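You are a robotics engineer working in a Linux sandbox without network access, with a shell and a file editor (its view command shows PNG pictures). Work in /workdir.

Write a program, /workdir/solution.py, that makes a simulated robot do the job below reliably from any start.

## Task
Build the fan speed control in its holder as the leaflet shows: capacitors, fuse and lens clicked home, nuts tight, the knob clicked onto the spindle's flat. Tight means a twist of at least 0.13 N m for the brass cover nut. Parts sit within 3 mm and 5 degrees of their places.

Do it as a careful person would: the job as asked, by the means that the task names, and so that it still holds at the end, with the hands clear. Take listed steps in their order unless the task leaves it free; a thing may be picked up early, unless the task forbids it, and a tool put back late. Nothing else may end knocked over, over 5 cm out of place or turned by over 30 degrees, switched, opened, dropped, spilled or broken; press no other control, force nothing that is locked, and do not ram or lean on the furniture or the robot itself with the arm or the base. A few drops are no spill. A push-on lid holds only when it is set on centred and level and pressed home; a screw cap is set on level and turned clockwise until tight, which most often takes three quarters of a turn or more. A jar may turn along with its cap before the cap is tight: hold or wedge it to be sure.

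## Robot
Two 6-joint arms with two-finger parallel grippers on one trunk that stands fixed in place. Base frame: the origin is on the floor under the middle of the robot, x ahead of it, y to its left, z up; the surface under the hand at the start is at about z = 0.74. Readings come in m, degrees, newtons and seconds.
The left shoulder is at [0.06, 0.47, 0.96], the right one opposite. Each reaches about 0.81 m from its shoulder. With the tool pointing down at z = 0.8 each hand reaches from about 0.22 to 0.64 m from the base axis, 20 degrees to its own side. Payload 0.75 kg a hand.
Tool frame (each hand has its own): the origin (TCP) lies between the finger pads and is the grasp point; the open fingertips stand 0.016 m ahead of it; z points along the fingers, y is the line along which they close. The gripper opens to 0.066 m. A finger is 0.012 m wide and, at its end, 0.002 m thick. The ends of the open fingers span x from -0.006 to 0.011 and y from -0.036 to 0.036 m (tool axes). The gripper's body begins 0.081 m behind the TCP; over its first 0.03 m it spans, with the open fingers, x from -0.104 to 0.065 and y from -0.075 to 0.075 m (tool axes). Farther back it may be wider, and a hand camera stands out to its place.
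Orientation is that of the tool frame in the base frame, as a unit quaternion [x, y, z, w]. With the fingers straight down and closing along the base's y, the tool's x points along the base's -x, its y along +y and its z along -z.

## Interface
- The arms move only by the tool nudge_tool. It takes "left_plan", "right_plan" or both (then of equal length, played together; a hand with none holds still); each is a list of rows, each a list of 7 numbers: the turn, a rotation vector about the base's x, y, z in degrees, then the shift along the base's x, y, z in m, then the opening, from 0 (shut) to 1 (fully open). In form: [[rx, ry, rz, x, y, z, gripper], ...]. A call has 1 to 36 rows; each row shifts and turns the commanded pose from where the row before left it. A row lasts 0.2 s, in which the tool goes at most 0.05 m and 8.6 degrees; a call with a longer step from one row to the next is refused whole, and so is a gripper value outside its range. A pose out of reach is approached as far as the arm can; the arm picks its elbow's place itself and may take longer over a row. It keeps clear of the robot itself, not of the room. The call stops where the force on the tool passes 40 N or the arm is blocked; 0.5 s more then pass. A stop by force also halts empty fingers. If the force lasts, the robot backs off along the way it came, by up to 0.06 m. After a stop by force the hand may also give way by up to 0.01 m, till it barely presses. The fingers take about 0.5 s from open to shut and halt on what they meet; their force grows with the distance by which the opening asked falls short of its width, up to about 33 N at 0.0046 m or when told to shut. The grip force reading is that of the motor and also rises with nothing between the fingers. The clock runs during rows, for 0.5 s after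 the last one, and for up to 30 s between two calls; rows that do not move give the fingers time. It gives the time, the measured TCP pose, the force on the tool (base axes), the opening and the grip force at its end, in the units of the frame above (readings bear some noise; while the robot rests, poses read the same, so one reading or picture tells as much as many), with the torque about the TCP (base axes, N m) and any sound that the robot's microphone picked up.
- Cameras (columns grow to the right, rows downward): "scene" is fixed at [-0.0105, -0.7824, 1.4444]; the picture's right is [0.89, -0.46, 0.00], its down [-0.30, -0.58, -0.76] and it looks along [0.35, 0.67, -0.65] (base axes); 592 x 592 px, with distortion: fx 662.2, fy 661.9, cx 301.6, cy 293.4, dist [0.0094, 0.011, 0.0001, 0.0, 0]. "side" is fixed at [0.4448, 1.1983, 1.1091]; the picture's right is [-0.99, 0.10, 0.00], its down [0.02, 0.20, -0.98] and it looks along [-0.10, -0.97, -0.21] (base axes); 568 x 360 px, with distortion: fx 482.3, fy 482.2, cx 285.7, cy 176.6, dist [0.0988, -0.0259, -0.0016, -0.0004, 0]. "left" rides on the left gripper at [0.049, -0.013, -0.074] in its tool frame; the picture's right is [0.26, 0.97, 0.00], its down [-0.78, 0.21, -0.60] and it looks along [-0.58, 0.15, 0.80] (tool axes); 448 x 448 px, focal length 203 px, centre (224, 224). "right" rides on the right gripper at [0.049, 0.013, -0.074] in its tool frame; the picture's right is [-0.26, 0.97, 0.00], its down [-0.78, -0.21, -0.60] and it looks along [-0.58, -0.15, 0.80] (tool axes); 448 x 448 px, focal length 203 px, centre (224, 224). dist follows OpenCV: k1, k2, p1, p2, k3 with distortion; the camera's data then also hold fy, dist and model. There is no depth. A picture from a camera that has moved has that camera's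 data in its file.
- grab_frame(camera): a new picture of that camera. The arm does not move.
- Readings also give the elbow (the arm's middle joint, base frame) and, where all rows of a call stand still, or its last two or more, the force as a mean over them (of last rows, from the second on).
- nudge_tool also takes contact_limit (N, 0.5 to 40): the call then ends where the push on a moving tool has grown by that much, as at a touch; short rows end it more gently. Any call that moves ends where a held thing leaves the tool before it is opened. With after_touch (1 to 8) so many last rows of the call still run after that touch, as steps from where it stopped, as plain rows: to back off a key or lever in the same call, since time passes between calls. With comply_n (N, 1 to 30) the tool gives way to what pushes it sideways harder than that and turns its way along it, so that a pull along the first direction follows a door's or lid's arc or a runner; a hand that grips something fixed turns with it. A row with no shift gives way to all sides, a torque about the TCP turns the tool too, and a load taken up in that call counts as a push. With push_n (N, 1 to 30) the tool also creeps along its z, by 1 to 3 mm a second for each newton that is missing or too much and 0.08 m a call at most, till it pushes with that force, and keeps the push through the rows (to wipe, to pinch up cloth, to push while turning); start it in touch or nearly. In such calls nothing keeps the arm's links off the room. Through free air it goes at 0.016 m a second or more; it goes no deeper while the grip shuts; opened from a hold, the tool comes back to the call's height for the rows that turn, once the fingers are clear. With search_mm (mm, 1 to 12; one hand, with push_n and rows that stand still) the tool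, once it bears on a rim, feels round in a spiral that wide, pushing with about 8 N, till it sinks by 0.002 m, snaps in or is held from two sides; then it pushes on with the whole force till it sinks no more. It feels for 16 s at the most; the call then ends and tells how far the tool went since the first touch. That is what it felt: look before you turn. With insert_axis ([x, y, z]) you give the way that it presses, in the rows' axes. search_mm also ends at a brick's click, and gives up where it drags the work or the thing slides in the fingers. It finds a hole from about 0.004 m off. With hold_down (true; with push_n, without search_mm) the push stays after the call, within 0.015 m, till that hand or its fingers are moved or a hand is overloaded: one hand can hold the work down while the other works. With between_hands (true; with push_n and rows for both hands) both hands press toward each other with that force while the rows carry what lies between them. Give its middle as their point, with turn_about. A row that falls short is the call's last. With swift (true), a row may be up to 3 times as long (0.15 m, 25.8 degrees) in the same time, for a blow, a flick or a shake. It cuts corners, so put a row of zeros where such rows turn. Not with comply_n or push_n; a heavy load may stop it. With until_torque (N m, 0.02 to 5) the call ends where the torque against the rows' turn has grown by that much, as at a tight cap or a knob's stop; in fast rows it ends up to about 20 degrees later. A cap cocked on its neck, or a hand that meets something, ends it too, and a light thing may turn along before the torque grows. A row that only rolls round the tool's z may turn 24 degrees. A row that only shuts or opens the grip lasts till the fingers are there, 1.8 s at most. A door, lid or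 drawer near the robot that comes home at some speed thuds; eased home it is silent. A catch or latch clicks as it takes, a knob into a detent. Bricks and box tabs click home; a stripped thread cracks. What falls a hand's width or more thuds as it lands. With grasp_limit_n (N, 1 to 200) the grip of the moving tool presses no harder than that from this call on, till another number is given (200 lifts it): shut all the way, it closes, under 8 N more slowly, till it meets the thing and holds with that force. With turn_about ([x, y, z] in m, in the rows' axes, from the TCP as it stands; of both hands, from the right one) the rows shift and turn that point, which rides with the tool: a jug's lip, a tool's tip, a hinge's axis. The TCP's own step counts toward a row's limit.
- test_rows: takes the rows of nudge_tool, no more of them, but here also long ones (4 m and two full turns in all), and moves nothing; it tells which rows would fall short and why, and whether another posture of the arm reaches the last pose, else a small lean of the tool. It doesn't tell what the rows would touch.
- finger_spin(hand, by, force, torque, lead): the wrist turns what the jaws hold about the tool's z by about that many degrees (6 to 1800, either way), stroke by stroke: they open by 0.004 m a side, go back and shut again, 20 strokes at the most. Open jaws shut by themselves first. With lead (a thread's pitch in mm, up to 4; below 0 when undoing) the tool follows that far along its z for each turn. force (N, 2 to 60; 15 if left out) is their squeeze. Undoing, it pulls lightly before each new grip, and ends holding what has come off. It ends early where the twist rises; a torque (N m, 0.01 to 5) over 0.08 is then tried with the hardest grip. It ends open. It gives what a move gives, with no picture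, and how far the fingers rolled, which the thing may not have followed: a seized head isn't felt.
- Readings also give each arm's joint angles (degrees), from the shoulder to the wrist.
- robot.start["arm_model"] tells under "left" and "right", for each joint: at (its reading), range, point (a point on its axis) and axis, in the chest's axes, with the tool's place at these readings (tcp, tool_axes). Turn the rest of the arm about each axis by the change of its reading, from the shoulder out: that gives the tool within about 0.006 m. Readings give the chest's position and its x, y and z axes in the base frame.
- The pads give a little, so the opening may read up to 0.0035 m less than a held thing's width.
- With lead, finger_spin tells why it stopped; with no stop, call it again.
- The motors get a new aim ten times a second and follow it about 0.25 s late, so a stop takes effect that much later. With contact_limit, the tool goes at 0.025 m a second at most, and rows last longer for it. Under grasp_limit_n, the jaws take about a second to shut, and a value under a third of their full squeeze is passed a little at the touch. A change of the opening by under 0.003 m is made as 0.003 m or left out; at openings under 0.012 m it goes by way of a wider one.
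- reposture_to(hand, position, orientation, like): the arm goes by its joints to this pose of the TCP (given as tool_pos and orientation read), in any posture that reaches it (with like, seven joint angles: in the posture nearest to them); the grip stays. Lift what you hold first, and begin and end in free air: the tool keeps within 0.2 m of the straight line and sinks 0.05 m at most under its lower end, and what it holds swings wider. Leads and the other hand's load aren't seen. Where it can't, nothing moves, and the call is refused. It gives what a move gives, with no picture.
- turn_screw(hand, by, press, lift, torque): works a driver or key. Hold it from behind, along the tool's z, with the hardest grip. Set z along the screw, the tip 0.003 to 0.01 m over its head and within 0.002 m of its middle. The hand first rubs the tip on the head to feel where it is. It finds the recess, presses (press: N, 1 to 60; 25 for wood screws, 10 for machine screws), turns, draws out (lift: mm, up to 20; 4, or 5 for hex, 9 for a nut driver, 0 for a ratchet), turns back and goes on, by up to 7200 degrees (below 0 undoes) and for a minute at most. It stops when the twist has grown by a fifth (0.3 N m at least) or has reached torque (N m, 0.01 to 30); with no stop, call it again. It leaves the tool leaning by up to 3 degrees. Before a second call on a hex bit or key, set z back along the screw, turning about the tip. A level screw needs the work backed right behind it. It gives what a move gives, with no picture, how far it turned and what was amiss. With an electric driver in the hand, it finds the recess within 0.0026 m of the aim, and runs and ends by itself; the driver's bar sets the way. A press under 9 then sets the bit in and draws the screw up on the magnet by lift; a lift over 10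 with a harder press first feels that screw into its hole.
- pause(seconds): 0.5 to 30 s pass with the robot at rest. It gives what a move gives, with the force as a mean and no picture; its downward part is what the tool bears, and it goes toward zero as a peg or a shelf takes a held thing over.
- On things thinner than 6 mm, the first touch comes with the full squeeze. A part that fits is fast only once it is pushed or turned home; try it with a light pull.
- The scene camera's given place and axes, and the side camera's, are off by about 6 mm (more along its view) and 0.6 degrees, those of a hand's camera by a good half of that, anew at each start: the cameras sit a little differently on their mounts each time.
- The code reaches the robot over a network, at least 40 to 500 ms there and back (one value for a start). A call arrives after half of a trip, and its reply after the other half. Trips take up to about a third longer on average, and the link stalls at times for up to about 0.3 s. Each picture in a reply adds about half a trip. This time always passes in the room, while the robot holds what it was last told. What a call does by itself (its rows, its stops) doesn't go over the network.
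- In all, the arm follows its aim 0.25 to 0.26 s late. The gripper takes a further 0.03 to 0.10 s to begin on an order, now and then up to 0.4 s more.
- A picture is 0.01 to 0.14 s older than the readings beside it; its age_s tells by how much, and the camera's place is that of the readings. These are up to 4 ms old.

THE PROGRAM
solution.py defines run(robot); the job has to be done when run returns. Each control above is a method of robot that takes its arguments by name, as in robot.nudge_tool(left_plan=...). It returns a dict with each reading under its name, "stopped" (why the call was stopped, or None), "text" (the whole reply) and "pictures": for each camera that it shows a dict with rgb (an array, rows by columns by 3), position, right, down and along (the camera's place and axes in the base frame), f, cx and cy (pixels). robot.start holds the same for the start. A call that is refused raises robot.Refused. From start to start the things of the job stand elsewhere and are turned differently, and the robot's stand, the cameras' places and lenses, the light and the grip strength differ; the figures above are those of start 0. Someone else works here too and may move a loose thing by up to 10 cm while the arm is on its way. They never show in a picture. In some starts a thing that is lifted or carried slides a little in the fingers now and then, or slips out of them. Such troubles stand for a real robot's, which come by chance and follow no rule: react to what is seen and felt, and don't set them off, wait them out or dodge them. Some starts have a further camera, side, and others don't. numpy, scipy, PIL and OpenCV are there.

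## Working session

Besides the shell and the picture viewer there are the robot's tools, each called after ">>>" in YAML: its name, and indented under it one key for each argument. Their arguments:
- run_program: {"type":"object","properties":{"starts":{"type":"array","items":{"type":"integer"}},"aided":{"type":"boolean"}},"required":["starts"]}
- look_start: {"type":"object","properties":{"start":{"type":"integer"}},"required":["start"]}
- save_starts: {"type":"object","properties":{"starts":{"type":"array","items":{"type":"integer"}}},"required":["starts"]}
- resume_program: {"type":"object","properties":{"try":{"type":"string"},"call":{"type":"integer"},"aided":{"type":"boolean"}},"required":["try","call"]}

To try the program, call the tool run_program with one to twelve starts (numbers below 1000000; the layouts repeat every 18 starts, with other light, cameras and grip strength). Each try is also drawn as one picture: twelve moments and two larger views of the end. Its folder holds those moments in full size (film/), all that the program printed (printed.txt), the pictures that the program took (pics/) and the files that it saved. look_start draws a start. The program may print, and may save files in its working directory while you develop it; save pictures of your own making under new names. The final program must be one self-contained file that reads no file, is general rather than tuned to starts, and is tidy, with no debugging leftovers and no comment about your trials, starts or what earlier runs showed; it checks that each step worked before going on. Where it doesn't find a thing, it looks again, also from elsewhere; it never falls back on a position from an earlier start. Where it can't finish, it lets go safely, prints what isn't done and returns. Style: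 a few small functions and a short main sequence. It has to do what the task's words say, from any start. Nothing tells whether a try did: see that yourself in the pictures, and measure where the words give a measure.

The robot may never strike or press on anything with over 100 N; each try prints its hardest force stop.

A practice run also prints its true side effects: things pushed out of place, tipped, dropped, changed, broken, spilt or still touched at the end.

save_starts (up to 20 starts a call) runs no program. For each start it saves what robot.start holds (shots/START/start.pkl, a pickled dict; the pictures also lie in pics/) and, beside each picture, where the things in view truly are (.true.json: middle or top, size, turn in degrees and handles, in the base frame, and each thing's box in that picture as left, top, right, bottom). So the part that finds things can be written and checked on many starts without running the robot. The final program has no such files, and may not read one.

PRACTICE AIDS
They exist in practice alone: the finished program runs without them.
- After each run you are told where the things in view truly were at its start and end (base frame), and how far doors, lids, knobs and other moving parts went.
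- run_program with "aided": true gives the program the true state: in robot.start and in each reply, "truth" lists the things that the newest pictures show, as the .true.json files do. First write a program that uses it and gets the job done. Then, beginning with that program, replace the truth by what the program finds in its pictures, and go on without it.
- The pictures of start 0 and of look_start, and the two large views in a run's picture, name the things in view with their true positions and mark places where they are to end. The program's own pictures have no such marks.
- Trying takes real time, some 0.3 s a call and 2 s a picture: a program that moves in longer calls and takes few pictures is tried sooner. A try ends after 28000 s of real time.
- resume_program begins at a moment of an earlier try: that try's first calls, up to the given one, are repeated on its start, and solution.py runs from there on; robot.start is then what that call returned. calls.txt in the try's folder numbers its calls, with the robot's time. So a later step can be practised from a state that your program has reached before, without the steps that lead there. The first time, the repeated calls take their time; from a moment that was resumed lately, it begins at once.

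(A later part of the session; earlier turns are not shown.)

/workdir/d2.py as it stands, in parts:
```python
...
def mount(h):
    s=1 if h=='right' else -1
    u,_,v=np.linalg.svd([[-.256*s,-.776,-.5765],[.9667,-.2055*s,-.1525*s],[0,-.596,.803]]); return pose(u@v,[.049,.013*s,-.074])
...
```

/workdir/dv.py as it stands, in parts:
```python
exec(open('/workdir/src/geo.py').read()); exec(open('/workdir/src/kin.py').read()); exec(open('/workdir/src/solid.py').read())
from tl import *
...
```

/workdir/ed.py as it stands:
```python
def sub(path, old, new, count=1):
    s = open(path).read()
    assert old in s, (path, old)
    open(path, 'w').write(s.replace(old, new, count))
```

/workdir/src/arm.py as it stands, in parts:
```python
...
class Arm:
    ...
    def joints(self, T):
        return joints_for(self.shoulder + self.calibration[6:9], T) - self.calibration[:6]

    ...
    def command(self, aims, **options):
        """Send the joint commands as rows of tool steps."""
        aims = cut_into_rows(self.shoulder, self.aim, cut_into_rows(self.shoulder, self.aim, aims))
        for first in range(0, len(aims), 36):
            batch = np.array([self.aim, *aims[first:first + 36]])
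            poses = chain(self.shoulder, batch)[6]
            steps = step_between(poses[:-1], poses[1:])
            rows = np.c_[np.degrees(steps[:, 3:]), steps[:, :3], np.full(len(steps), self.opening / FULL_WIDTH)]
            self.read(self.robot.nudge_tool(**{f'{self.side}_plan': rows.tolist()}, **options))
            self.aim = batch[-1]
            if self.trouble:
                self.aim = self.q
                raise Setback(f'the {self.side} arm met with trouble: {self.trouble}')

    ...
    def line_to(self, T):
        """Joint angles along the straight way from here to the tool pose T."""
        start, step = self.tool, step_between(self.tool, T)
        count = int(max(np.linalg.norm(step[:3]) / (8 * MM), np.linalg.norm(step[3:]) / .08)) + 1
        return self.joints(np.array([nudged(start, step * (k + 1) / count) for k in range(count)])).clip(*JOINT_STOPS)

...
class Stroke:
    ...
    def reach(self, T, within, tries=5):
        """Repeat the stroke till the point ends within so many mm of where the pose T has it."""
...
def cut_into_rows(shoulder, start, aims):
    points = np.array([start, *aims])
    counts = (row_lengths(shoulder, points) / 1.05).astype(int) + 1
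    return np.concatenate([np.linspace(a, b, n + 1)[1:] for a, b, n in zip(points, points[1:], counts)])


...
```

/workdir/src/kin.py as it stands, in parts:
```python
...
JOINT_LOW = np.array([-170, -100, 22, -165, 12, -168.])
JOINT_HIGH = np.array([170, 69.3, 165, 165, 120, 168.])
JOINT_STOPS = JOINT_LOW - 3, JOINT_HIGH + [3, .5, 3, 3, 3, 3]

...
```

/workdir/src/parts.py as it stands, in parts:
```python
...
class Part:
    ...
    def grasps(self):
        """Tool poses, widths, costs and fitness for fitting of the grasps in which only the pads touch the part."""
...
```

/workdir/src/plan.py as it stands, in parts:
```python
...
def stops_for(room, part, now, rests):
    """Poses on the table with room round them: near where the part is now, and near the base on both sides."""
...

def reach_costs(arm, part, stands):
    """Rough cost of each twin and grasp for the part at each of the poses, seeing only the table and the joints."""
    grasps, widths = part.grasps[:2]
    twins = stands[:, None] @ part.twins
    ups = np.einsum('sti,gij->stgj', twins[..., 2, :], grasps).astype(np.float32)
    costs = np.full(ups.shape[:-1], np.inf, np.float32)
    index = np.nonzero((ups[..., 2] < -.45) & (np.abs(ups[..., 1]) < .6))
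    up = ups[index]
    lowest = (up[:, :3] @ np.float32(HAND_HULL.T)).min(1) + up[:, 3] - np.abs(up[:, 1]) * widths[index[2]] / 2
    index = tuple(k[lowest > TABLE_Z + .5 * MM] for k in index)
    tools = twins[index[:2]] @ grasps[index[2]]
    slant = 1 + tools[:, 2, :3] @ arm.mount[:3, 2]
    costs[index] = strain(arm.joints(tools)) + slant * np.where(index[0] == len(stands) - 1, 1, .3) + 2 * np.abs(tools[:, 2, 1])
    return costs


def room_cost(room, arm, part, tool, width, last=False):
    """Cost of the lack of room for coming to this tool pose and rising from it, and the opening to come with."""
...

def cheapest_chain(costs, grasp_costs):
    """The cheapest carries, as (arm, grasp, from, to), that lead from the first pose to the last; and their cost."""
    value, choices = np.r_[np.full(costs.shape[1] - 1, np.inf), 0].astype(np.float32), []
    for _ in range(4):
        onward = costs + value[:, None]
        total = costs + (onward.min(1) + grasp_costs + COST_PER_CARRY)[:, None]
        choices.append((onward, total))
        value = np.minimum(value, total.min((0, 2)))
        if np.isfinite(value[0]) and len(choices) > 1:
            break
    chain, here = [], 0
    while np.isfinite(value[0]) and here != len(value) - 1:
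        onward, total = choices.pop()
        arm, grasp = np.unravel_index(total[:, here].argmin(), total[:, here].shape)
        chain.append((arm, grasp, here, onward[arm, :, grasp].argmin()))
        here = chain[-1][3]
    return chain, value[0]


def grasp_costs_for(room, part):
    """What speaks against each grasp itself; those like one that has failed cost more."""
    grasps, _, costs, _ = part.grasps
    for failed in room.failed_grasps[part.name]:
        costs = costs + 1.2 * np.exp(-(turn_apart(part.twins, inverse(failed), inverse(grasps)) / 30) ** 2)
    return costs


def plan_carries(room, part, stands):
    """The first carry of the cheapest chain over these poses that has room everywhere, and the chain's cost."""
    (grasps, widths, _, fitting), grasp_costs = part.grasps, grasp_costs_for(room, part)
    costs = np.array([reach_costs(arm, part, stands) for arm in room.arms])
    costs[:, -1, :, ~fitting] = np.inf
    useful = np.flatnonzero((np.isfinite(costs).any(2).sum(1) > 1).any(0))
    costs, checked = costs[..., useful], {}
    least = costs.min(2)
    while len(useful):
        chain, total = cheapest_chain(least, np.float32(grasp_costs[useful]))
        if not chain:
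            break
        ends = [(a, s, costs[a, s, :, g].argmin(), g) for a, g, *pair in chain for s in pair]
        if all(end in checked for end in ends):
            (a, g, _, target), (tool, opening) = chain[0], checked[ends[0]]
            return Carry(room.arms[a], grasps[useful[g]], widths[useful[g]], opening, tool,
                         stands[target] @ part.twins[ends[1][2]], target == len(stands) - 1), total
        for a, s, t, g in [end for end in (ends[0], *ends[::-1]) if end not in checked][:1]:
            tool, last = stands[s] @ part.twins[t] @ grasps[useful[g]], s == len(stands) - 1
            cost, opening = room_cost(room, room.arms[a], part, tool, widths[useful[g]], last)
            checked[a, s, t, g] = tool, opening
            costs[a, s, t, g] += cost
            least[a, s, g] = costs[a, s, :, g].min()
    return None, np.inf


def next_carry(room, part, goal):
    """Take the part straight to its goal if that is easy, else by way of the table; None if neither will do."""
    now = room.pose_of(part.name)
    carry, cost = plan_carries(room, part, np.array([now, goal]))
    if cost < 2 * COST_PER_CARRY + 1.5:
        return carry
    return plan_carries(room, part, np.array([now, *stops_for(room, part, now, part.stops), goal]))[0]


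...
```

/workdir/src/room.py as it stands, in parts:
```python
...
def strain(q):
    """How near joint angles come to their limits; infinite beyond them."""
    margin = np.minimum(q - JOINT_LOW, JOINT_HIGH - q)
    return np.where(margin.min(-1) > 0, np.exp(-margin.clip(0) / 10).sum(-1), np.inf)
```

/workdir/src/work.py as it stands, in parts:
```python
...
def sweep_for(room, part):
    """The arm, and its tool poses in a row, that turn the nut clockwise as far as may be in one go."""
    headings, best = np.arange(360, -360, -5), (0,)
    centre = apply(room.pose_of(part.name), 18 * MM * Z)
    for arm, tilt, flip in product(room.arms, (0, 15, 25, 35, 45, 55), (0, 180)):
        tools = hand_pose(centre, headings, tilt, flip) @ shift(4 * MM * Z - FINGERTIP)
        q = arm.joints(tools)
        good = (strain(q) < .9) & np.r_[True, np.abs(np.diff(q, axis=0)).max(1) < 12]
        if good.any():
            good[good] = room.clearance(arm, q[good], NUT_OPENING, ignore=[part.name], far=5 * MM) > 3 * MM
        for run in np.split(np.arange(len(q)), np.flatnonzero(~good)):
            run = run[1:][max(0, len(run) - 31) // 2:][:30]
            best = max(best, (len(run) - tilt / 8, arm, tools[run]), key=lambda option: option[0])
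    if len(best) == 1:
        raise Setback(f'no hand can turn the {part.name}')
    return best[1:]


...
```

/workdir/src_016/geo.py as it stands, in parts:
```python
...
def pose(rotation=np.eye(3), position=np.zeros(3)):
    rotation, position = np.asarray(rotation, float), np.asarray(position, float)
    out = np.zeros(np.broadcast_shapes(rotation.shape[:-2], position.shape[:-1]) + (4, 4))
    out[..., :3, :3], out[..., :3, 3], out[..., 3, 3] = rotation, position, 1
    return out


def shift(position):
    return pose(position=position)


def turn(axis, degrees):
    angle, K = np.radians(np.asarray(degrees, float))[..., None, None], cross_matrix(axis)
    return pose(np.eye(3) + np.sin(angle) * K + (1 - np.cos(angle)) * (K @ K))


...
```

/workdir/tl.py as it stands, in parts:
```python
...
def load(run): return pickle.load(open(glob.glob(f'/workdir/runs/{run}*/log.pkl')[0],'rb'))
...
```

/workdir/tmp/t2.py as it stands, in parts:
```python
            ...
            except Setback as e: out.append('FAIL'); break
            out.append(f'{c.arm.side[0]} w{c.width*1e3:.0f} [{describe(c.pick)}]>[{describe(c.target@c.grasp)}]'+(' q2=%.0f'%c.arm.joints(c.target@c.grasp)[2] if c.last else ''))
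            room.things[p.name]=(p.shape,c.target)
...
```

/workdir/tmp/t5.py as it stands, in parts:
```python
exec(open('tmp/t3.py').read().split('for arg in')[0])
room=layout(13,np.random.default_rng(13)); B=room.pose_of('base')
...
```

```bash
cd /workdir && python - <<'EOF'
import pickle, numpy as np
s=pickle.load(open('shots/0/start.pkl','rb'))
print(s['arm_model']['left']['range'])
import glob
for f in glob.glob('runs/01[2-6]*/log.pkl'):
    L=[e for e in pickle.load(open(f,'rb')) if e['kind']=='move' and 'aim' in e]
    if L:
        q=np.array([e['q'] for e in L]); a=np.array([e['aim'] for e in L]); k=q[:,1].argmax()
        print(f, q[k].round(1), a[k].round(1), 'min q2', q[:,2].min().round(1), a[:,1].max().round(1))
EOF
grep -h -i "new key" runs/*/printed.txt | cut -c1-260 | sort | uniq -c | sort -rn | head -12; grep -h -B1 -A12 "carry fuse" runs/016*/printed.txt | grep -E "carry|put|inspect|grip" | cut -c1-150
```

```text
[[-175.0, 175.0], [-104.0, 70.0], [0.0, 0.0], [2.0, 178.0], [-175.0, 175.0], [-105.0, 126.0], [-175.0, 175.0]]
runs/015_start0/log.pkl [  57.7   62.3   60.7   74.4   40.9 -102.7] [  57.3   61.3   59.7   73.1   41.  -101.6] min q2 60.7 61.3
runs/016_start2/log.pkl [ 48.2  64.1  44.7  13.6  29.7 -21.6] [ 48.2  61.4  44.9  14.3  28.3 -22.2] min q2 36.4 66.3
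runs/016_start6/log.pkl [-58.9  65.6  43.6  20.1  36.7 156.9] [-58.7  64.8  43.4  20.3  36.5 156.8] min q2 31.3 66.2
runs/016_start4/log.pkl [38.4 52.5 65.  -1.  49.2  3.7] [38.2 51.7 64.  -0.8 48.8  3.3] min q2 45.1 51.7
runs/013_start4/log.pkl [-50.4  57.1  50.  -15.1  86.  133.3] [-50.8  56.6  49.  -15.   86.1 133.7] min q2 44.9 56.6
runs/016_start12/log.pkl [  57.8   57.7   60.3  -24.8   40.7 -131.3] [  57.8   56.9   59.7  -25.6   40.3 -130.8] min q2 36.4 56.9
runs/016_start5/log.pkl [-67.2  59.3  61.   61.8  56.7  74.7] [-66.6  58.   60.5  61.7  56.3  75.3] min q2 48.9 62.1
runs/016_start0/log.pkl [-67.1  52.6  57.   37.8  43.2 122.3] [-66.3  51.6  57.2  37.7  43.2 121.7] min q2 51.7 52.3
runs/015_start1/log.pkl [-56.4  68.1  38.9  26.4  85.   64.1] [-55.7  66.9  39.   26.7  84.9  64.4] min q2 34.1 67.3
runs/015_start4/log.pkl [-53.5  55.1  59.1  16.7  47.6 136.7] [-53.7  54.8  55.8  16.   49.6 137.7] min q2 44.9 55.9
runs/016_start1/log.pkl [-41.4  67.8  31.   15.7  64.8 134.8] [-41.3  67.2  31.4  15.6  64.5 135. ] min q2 28.4 70.1
runs/016_start9/log.pkl [-12.5  61.5  64.8 -83.3  71.8 -55.2] [-12.5  62.4  64.6 -83.7  71.4 -52.8] min q2 35.4 62.4
runs/013_start1/log.pkl [  46.9   62.3   44.1    7.4   77.3 -119.2] [  46.5   61.2   44.7    7.9   77.3 -120.1] min q2 41.2 61.2
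runs/013_start0/log.pkl [ 61.1  70.   43.5 -68.4 123.2 -58.5] [ 33.8  29.1 107.2  32.2  62.2  41.5] min q2 43.5 52.2
      3    new key taken 
      3    new key stops so far 1, the hardest at 40 N
      3    new key right joints allow a turn about the tool's z of [100.0, -240.0]
      3    new key left joints allow a turn about the tool's z of [170.0, -170.0]
      2    new key stopped in row 4 (left hand) the force on the tool passed its limit at 40 N (the readings are from after the stop); the commanded pose is now the measured one
      2    new key stopped in row 3 (left hand) it sank and bears again, or is held from two sides; the commanded pose is now the measured one
      2    new key right joints allow a turn about the tool's z of [170.0, -170.0]
      2    new key left joints allow a turn about the tool's z of [60.0, -280.0]
      1    new key the right wrist leant on something, up to 7 N 
      1    new key the right wrist leant on something, up to 19 N 
      1    new key the right wrist leant on something, up to 16 N 
      1    new key the right wrist leant on something, up to 15 N 
  709 inspect fuse 3 0.73 0.74
  709 carry fuse right 33.7 h-60 t30 top h90 t30 top False
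  735 gripped 32.8 33.7
  762 put [ 0.24  0.57  0.02  0.46 -0.14 -0.09]
  790 inspect fuse 3 0.74 0.78
  790 carry fuse left 25.6 h-90 t52 low h-90 t38 top True
  815 gripped 24.8 25.6
  640 inspect fuse 3 0.7 0.93
  640 carry fuse right 33.7 h37 t14 low h75 t23 low False
  661 gripped 32.6 33.7
  679 put [ 0.53  1.45  0.59 -0.   -0.32 -0.12]
  706 inspect fuse 3 0.78 0.82
  706 carry fuse left 25.6 h-105 t45 low h-90 t45 top True
  726 gripped 25.0 25.6
  808 inspect fuse 3 0.69 0.7
  808 carry fuse right 33.7 h-107 t15 top h90 t15 top False
  837 gripped 32.9 33.7
  863 put [ 0.32  0.78  0.67  0.12  0.08 -0.  ]
  878 inspect fuse 3 0.71 0.85
  878 carry fuse left 25.6 h-90 t45 low h-91 t45 top True
  902 gripped 25.0 25.6
  678 inspect fuse 3 0.74 0.67
  678 carry fuse right 20.9 h4 t23 low h75 t23 low False
  704 gripped 19.9 20.9
  724 put [ 0.59  0.9   0.36  0.4  -0.14 -0.12]
  745 inspect fuse 3 0.73 0.77
  745 carry fuse left 25.6 h-15 t38 low h-90 t52 top True
  768 gripped 25.2 25.6
```

```bash
cd /workdir && python - <<'EOF'
from ed import sub
sub('src/plan.py', '''def reach_costs(arm, part, stands):
    """Rough cost of each twin and grasp for the part at each of the poses, seeing only the table and the joints."""''',
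'''def reach_costs(arm, part, stands, last=False):
    """Rough cost of each twin and grasp for the part at each of the poses, seeing only the table and the joints.
    At the last pose the camera should look steeply down, and the shoulder needs some way left to press with."""''')
sub('src/plan.py', '''    slant = 1 + tools[:, 2, :3] @ arm.mount[:3, 2]
    costs[index] = strain(arm.joints(tools)) + slant * np.where(index[0] == len(stands) - 1, 1, .3) + 2 * np.abs(tools[:, 2, 1])
    return costs
''', '''    q, slant = arm.joints(tools), 1 + tools[:, 2, :3] @ arm.mount[:3, 2]
    costs[index] = strain(q) + 2 * np.abs(tools[:, 2, 1]) + (slant + part.clicks * (q[:, 1] - 64).clip(0) / 2 if last else .3 * slant)
    return np.where(fitting | (not last), costs, np.inf)
''')
sub('src/plan.py', "    grasps, widths = part.grasps[:2]\n    twins =", "    grasps, widths, _, fitting = part.grasps\n    twins =")
sub('src/plan.py', '''def cheapest_chain(costs, grasp_costs):
    """The cheapest carries, as (arm, grasp, from, to), that lead from the first pose to the last; and their cost."""
    value, choices = np.r_[np.full(costs.shape[1] - 1, np.inf), 0].astype(np.float32), []
''', '''def cheapest_chain(costs, grasp_costs, count):
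    """The cheapest carries, as (arm, grasp, from, to), from the first pose to one beyond the count; and their cost."""
    value, choices = np.where(np.arange(costs.shape[1]) < count, np.inf, 0).astype(np.float32), []
''')
sub('src/plan.py', "here != len(value) - 1:", "here < count:")
sub('src/plan.py', '''def plan_carries(room, part, stands):
    """The first carry of the cheapest chain over these poses that has room everywhere, and the chain's cost."""
    (grasps, widths, _, fitting), grasp_costs = part.grasps, grasp_costs_for(room, part)
    costs = np.array([reach_costs(arm, part, stands) for arm in room.arms])
    costs[:, -1, :, ~fitting] = np.inf
''', '''def plan_carries(room, part, stands, goal):
    """The first carry of the cheapest chain over these poses to the goal that has room everywhere, and the chain's
    cost. A part that clicks home straightens itself, so it may come leaning a little for the sake of reach."""
    (grasps, widths, _, _), grasp_costs = part.grasps, grasp_costs_for(room, part)
    leans = np.array([0, 2.5, 5] if part.clicks else [0])
    goals, count = shift(goal[:3, 3]) @ turn(Y, -leans) @ pose(goal[:3, :3]), len(stands)
    costs = np.array([np.r_[reach_costs(arm, part, stands), reach_costs(arm, part, goals, True)] for arm in room.arms])
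    costs[:, count:] += (leans[:, None, None] / 2.5) ** 1.6
    stands = np.r_[stands, goals]
''')
sub('src/plan.py', "np.float32(grasp_costs[useful]))", "np.float32(grasp_costs[useful]), count)")
sub('src/plan.py', "target == len(stands) - 1), total", "target >= count), total")
sub('src/plan.py', '''            tool, last = stands[s] @ part.twins[t] @ grasps[useful[g]], s == len(stands) - 1
            cost, opening = room_cost(room, room.arms[a], part, tool, widths[useful[g]], last)
''', '''            tool = stands[s] @ part.twins[t] @ grasps[useful[g]]
            cost, opening = room_cost(room, room.arms[a], part, tool, widths[useful[g]], s >= count)
''')
sub('src/plan.py', "np.array([now, goal]))", "now[None], goal)")
sub('src/plan.py', "np.array([now, *stops_for(room, part, now, part.stops), goal]))[0]", "np.array([now, *stops_for(room, part, now, part.stops)]), goal)[0]")
sub('src/arm.py', "        aims = cut_into_rows(self.shoulder, self.aim, cut_into_rows(self.shoulder, self.aim, aims))",
 "        aims = cut_into_rows(self.shoulder, self.aim, cut_into_rows(self.shoulder, self.aim, np.clip(aims, *JOINT_STOPS)))")
sub('src/arm.py', "for k in range(count)])).clip(*JOINT_STOPS)", "for k in range(count)]))")
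sub('src/kin.py', "JOINT_STOPS = JOINT_LOW - 3, JOINT_HIGH + [3, .5, 3, 3, 3, 3]", "JOINT_STOPS = JOINT_LOW - [4, 3, 8, 9, 9, 6], JOINT_HIGH + [4, .5, 9, 9, 5, 6]")
sub('src/work.py', "product(room.arms, (0, 15, 25, 35, 45, 55), (0, 180))", "product(room.arms, range(0, 56, 5), (0, 180))")
sub('src/work.py', "(strain(q) < .9)", "(strain(q) < 1.1)")
sub('src/work.py', "            best = max(best, (len(run) - tilt / 8, arm, tools[run]), key=lambda option: option[0])",
"            if len(run) > 5:\n                best = max(best, (len(run) * (1 - tilt / 200), arm, tools[run]), key=lambda option: option[0])")
sub('tmp/t3.py', "(' q2=%.0f'%c.arm.joints(c.target@c.grasp)[2] if c.last else '')", "(' q1=%.0f lean%.0f'%(c.arm.joints(c.target@c.grasp)[1],np.degrees(np.arccos(min(1,abs(c.target[2,2]))))) if c.last else '')")
EOF
./mk dev.py; (./py tmp/t3.py 016_start1 016_start12 12 9 7 > tmp/o1.txt 2>&1 &  ./py tmp/t3.py 17 13 14 16 10 > tmp/o2.txt 2>&1; wait); cat tmp/o1.txt tmp/o2.txt | sed 's/+20//g'
```

```text
1975 solution.py
== 016_start1 [0.5637 0.0305]
blue cap 9.2s r w34 [h-102 t22 top]>[h90 t23 top] | l w34 [h-90 t52 low]>[h0 t38 top] q2=56
yellow c 28.2s l w21 [h-124 t30 top]>[h-90 t60 low] | l w11 [h0 t52 low]>[h-90 t38 top] q2=53
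red capa 5.7s r w26 [h170 t8 top]>[h-15 t8 top] | l w26 [h-15 t37 low]>[h0 t52 top] q2=80
fuse     4.8s r w34+13 [h-61 t30 top]>[h90 t30 top] | l w26 [h-90 t52 low]>[h-90 t38 top] q2=60
contact  2.0s l w56+10 [h55 t37 top]>[h-20 t38 top] q2=49
spring   3.8s ASIDE spring | r w13+22 [h68 t37 low]>[h90 t37 low] | r w13 [h90 t37 low]>[h15 t52 top] q2=65
cover    1.4s l w54+12 [h-3 t45 top]>[h0 t45 top] q2=37
near nut 8.3s r w18 [h33 t22 low]>[h-60 t23 low] | r w18 [h120 t30 low]>[h15 t60 top] q2=65 | sweep l 130 h20 t25 low
far nut  4.3s r w18+7 [h-53 t38 low]>[h60 t52 top] q2=39 | sweep l 75 h-5 t40 low
lens     7.9s r w16 [h-9 t30 top]>[h15 t30 top] | l w16 [h0 t30 top]>[h-60 t30 top] q2=62
knob     13.6s r w31 [h13 t23 top]>[h85 t22 top] | r w31 [h-25 t38 top]>[h20 t38 top] q2=54
== 016_start12 [ 0.575  -0.0713]
blue cap 13.1s r w34 [h23 t0 low]>[h135 t0 low] | r w34 [h-45 t45 low]>[h-0 t45 top] q2=39
yellow c 10.1s r w21 [h50 t38 top]>[h-0 t52 low] | r w11 [h90 t45 low]>[h87 t45 top] q2=43
red capa 0.3s r w26 [h18 t38 top]>[h-0 t52 low] q2=63
fuse     4.4s r w34 [h64 t24 top]>[h90 t30 top] | l w26 [h-90 t37 top]>[h-90 t52 low] q2=43
contact  18.1s l w56+10 [h-142 t7 top]>[h-95 t8 top] | r w56+10 [h25 t30 top]>[h70 t30 top] q2=65
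spindle  0.4s r w6 [h-62 t30 top]>[h60 t30 top] q2=68
spring   7.0s r w13 [h-39 t30 top]>[h-0 t30 top] q2=64
cover    1.9s l w54+12 [h-8 t23 top]>[h-15 t23 top] | r w54+12 [h-15 t23 top]>[h-0 t23 top] q2=55
near nut 0.8s r w18 [h-21 t38 low]>[h-0 t52 top] q2=78 | sweep r 135 h105 t25 low
far nut  1.2s r w18+13 [h42 t30 low]>[h-0 t60 top] q2=59 | sweep r 80 h75 t40 low
lens     0.5s r w16 [h59 t38 top]>[h60 t38 top] q2=50
knob     0.4s r w31 [h42 t29 top]>[h10 t30 top] q2=68
== 12 [ 0.565 -0.07 ]
blue cap 16.0s r w34 [h0 t0 low]>[h150 t0 low] | r w34 [h-30 t45 low]>[h-0 t45 top] q2=43
yellow c 7.2s r w21 [h65 t37 top]>[h90 t53 low] | r w11 [h0 t45 low]>[h88 t45 top] q2=47
red capa 0.8s r w26+13 [h-29 t37 low]>[h-0 t52 top] q2=65
fuse     5.6s r w34+13 [h39 t37 top]>[h-0 t37 top] | l w26 [h-0 t37 top]>[h-88 t53 low] q2=42
contact  22.0s l w56+10 [h56 t8 top]>[h-95 t8 top] | r w56+10 [h25 t30 top]>[h70 t30 top] q2=68
spindle  0.2s r w6 [h-83 t30 top]>[h-0 t30 top] q2=66
spring   9.7s r w13 [h94 t30 top]>[h-0 t30 top] q2=67
cover    2.2s l w54+12 [h-6 t23 top]>[h-15 t23 top] | r w54+12 [h-15 t23 top]>[h-0 t23 top] q2=58
near nut 17.3s ASIDE near nut | r w18+22 [h7 t7 low]>[h-0 t7 low] | r w18+7 [h-180 t30 low]>[h-0 t60 top] q2=82 | sweep r 145 h110 t25 low
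far nut  0.7s r w18+13 [h-62 t30 low]>[h-0 t60 top] q2=61 | sweep r 75 h70 t35 low
lens     0.6s r w16 [h60 t30 top]>[h60 t30 top] q2=40
knob     0.8s r w31 [h-6 t30 top]>[h-20 t30 top] q2=52
== 9 [0.565 0.08 ]
blue cap 12.9s r w24+13 [h133 t15 top]>[h0 t15 top] | l w34 [h-90 t52 low]>[h-0 t38 top] q2=69
yellow c 10.3s l w21 [h-90 t37 top]>[h-0 t53 low] | l w11 [h-90 t52 low]>[h-90 t38 top] q2=61
red capa 4.8s r w26 [h-45 t15 top]>[h90 t15 top] | l w26 [h-90 t37 low]>[h-0 t52 top] q2=91
fuse     3.1s r w34 [h84 t30 top]>[h90 t30 top] | l w34 [h-90 t45 low]>[h-90 t45 top] q2=68
contact  1.0s l w56+10 [h-124 t30 top]>[h-60 t30 top] q2=56
spindle  0.2s r w6 [h-66 t45 top]>[h60 t45 top] q2=47
spring   1.2s r w13 [h-4 t38 top]>[h60 t38 top] q2=36
cover    2.2s l w54+12 [h-59 t22 top]>[h75 t22 top] | l w54+12 [h-105 t38 top]>[h-0 t38 top] q2=52
near nut 10.8s r w18 [h-19 t30 top]>[h90 t30 top] | l w18 [h-90 t30 low]>[h-0 t60 top] q2=88 | sweep l 150 h35 t10 low
far nut  32.9s r w18 [h-156 t15 top]>[h-15 t15 top] | l w18 [h-15 t37 low]>[h-0 t52 top] q2=66 | sweep l 95 h10 t35 low
lens     17.6s r w16 [h67 t23 top]>[h90 t23 top] | l w16 [h-75 t30 top]>[h-0 t30 top] q2=68
knob     7.2s r w31 [h55 t38 top]>[h15 t38 top] | l w31 [h-85 t38 top]>[h-10 t38 top] q2=60
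== 7 [0.565 0.03 ]
blue cap 6.4s r w34 [h-45 t15 top]>[h-15 t15 top] | l w34 [h-15 t52 low]>[h-0 t38 top] q2=54
yellow c 8.3s r w21 [h81 t37 top]>[h-0 t53 low] | l w11 [h-90 t52 low]>[h-90 t38 top] q2=50
red capa 5.2s r w26+7 [h92 t15 top]>[h-0 t15 top] | l w26 [h-0 t37 low]>[h-0 t52 top] q2=79
fuse     3.0s r w21+13 [h-12 t30 low]>[h75 t30 low] | l w26 [h-15 t52 low]>[h-90 t38 top] q2=57
contact  0.5s l w56+10 [h-78 t38 top]>[h-20 t38 top] q2=47
spindle  0.1s r w6 [h-71 t38 top]>[h75 t38 top] q2=45
spring   0.8s l w13 [h-26 t52 low]>[h-60 t38 top] q2=51
cover    0.3s l w54+12 [h-41 t45 top]>[h-20 t45 top] q2=57
near nut 0.7s r w18 [h-33 t30 low]>[h15 t60 top] q2=64 | sweep l 130 h20 t30 low
far nut  0.6s r w18+13 [h-63 t37 low]>[h60 t52 top] q2=40 | sweep l 70 h-5 t40 low
lens     14.0s r w16 [h-29 t23 top]>[h15 t23 top] | l w16 [h-15 t30 top]>[h-60 t30 top] q2=61
knob     0.3s r w31 [h142 t30 top]>[h20 t30 top] q2=41
== 17 [ 0.565 -0.07 ]
blue cap 14.4s r w34 [h34 t8 low]>[h-15 t8 low] | r w34 [h-15 t45 low]>[h-0 t45 top] q2=43
yellow c 8.7s r w21+7 [h88 t37 top]>[h75 t53 low] | r w11 [h-15 t45 low]>[h88 t45 top] q2=47
red capa 1.3s r w26+13 [h94 t37 low]>[h-0 t52 top] q2=65
fuse     5.5s r w34+13 [h-86 t8 top]>[h90 t8 top] | l w26 [h-90 t37 top]>[h-88 t53 low] q2=42
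contact  2.0s r w56+10 [h102 t22 top]>[h70 t22 top] q2=59
spindle  0.6s r w6 [h79 t30 top]>[h-15 t30 top] q2=56
spring   7.1s r w13 [h75 t30 top]>[h-0 t30 top] q2=67
cover    2.8s l w54+12 [h167 t0 top]>[h30 t0 top] | r w54+12 [h30 t38 top]>[h-0 t38 top] q2=73
near nut 1.1s r w18 [h-119 t30 low]>[h-0 t60 top] q2=82 | sweep r 145 h110 t25 low
far nut  18.5s r w18+13 [h-34 t23 top]>[h-60 t23 top] | r w18 [h120 t30 low]>[h-0 t60 top] q2=61 | sweep r 75 h70 t35 low
lens     0.9s r w16 [h49 t38 top]>[h60 t38 top] q2=53
knob     2.6s r w31 [h48 t38 top]>[h-0 t38 top] q2=73
== 13 [ 0.565 -0.02 ]
blue cap 10.6s r w34 [h-139 t8 top]>[h90 t8 top] | l w34 [h-90 t45 low]>[h-0 t45 top] q2=40
yellow c 10.0s r w21 [h94 t37 top]>[h-0 t53 low] | l w11 [h-90 t45 low]>[h-88 t45 top] q2=45
red capa 3.3s r w26 [h-49 t37 low]>[h-0 t52 top] q2=44
fuse     5.0s r w34+13 [h-95 t15 top]>[h90 t15 top] | l w34 [h-90 t37 top]>[h-90 t52 low] q2=53
contact  0.7s r w56+10 [h90 t30 top]>[h60 t30 top] q2=61
spindle  0.2s r w6 [h132 t38 top]>[h-15 t38 top] q2=41
spring   2.5s r w13 [h44 t30 top]>[h15 t30 top] q2=59
cover    1.9s l w54+12 [h-142 t45 top]>[h-30 t45 top] q2=42
near nut 4.0s r w18+7 [h77 t33 low]>[h75 t60 top] q2=80 | sweep r 115 h100 t35 low
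far nut  0.6s r w18 [h132 t37 low]>[h15 t52 top] q2=54 | sweep r 45 h60 t40 low
lens     0.9s r w16 [h-40 t45 top]>[h30 t45 top] q2=48
knob     0.4s r w31 [h79 t30 top]>[h60 t30 top] q2=60
== 14 [ 0.515 -0.07 ]
blue cap 9.6s r w34 [h-151 t8 top]>[h135 t8 top] | r w34 [h-45 t52 low]>[h-0 t38 top] q2=54
yellow c 53.0s r w30 [h101 t8 top]>[h-150 t8 top] | r w21 [h-60 t38 top]>[h15 t52 low] | r w11 [h105 t45 low]>[h90 t45 top] q2=65
red capa 0.6s r w26 [h82 t37 low]>[h-0 t52 top] q2=76
fuse     4.0s r w21+7 [h-56 t7 low]>[h75 t7 low] | l w34 [h-15 t45 low]>[h-90 t45 top] q2=59
contact  22.6s l w56+10 [h2 t15 top]>[h-20 t15 top] | r w56+10 [h110 t15 top]>[h-10 t15 top] q2=63
spindle  0.1s r w6 [h-8 t23 top]>[h75 t23 top] q2=74
spring   10.5s r w13 [h128 t23 top]>[h-0 t23 top] q2=74
cover    1.5s l w54+12 [h172 t0 top]>[h-0 t0 top] | r w54+12 [h-0 t23 top]>[h-0 t23 top] q2=73
near nut 1.1s r w18 [h-42 t37 low]>[h90 t52 top] q2=88 | sweep r 150 h115 t0 low
far nut  17.2s r w18 [h-3 t23 top]>[h-75 t23 top] | r w18 [h105 t30 low]>[h-0 t60 top] q2=74 | sweep r 120 h95 t35 low
lens     3.4s r w16 [h-42 t30 top]>[h15 t30 top] q2=57
knob     1.4s r w31 [h-42 t22 top]>[h90 t22 top] q2=67
== 16 [ 0.515 -0.02 ]
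blue cap 7.9s r w34 [h114 t8 top]>[h150 t8 top] | l w34 [h-30 t52 low]>[h-0 t38 top] q2=52
yellow c 23.4s r w21 [h125 t30 top]>[h90 t60 low] | l w11 [h0 t52 low]>[h-90 t38 top] q2=59
red capa 0.5s r w26 [h45 t37 low]>[h-0 t52 top] q2=58
fuse     4.4s r w34 [h19 t8 low]>[h-15 t8 low] | l w26 [h-15 t52 low]>[h-90 t38 top] q2=66
contact  0.4s l w56+10 [h-159 t30 low]>[h-50 t30 low] q2=35
spindle  3.6s r w6 [h-15 t5 top]>[h-122 t5 top] | l w6+13 [h-20 t51 low]>[h-75 t45 top] q2=54
spring   5.9s r w13 [h-140 t23 top]>[h75 t23 top] q2=63
cover    2.1s l w54+12 [h173 t0 top]>[h-0 t0 top] | r w54+12 [h-0 t23 top]>[h-0 t23 top] q2=58
near nut 0.9s l w18 [h-30 t30 low]>[h-15 t60 top] q2=82 | sweep r 150 h120 t30 low
far nut  0.8s r w18 [h-29 t37 low]>[h75 t52 top] q2=65 | sweep r 85 h80 t35 low
lens     1.8s r w16 [h-49 t38 top]>[h75 t38 top] q2=49
knob     31.8s r w31 [h1 t22 top]>[h165 t22 top] | r w31 [h-25 t30 top]>[h-10 t30 top] q2=59
== 10 [ 0.515 -0.07 ]
blue cap 0.8s r w34 [h74 t52 low]>[h-0 t38 top] q2=54
yellow c 17.2s r w21 [h54 t37 top]>[h90 t53 low] | r w11 [h0 t52 low]>[h90 t38 top] q2=60
red capa 0.8s r w26+13 [h-22 t37 low]>[h-0 t52 top] q2=76
fuse     6.5s r w34 [h-106 t8 top]>[h90 t8 top] | l w34 [h-90 t45 low]>[h-90 t45 top] q2=59
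contact  2.4s r w56+10 [h-63 t15 top]>[h90 t15 top] q2=62
spindle  0.1s r w6 [h66 t38 top]>[h90 t38 top] q2=76
spring   15.6s r w13 [h80 t23 top]>[h-0 t23 top] q2=74
cover    1.9s l w54+12 [h28 t0 top]>[h30 t0 top] | r w54+12 [h30 t38 top]>[h-0 t38 top] q2=85
near nut 1.1s l w18 [h-84 t45 low]>[h-15 t45 top] q2=57 | sweep r 150 h115 t0 low
far nut  0.6s l w18 [h-52 t30 low]>[h-75 t60 top] q2=49 | sweep r 120 h95 t35 low
lens     5.7s r w16 [h-34 t38 top]>[h75 t38 top] q2=64
knob     1.4s r w31 [h24 t15 low]>[h-30 t15 low] q2=52Traceback (most recent call last):
  File "<stdin>", line 55, in <module>
  File "/workdir/ed.py", line 3, in sub
    assert old in s, (path, old)
           ^^^^^^^^
AssertionError: ('tmp/t3.py', "(' q2=%.0f'%c.arm.joints(c.target@c.grasp)[2] if c.last else '')")
```

```bash
cd /workdir && df -h . | tail -1; du -sh runs; free -g
```

```text
/dev/vda        252G  4.5G   77G   6% /
2.7G	runs
               total        used        free      shared  buff/cache   available
Mem:               3           0           3           0           0           3
Swap:              0           0           0
```

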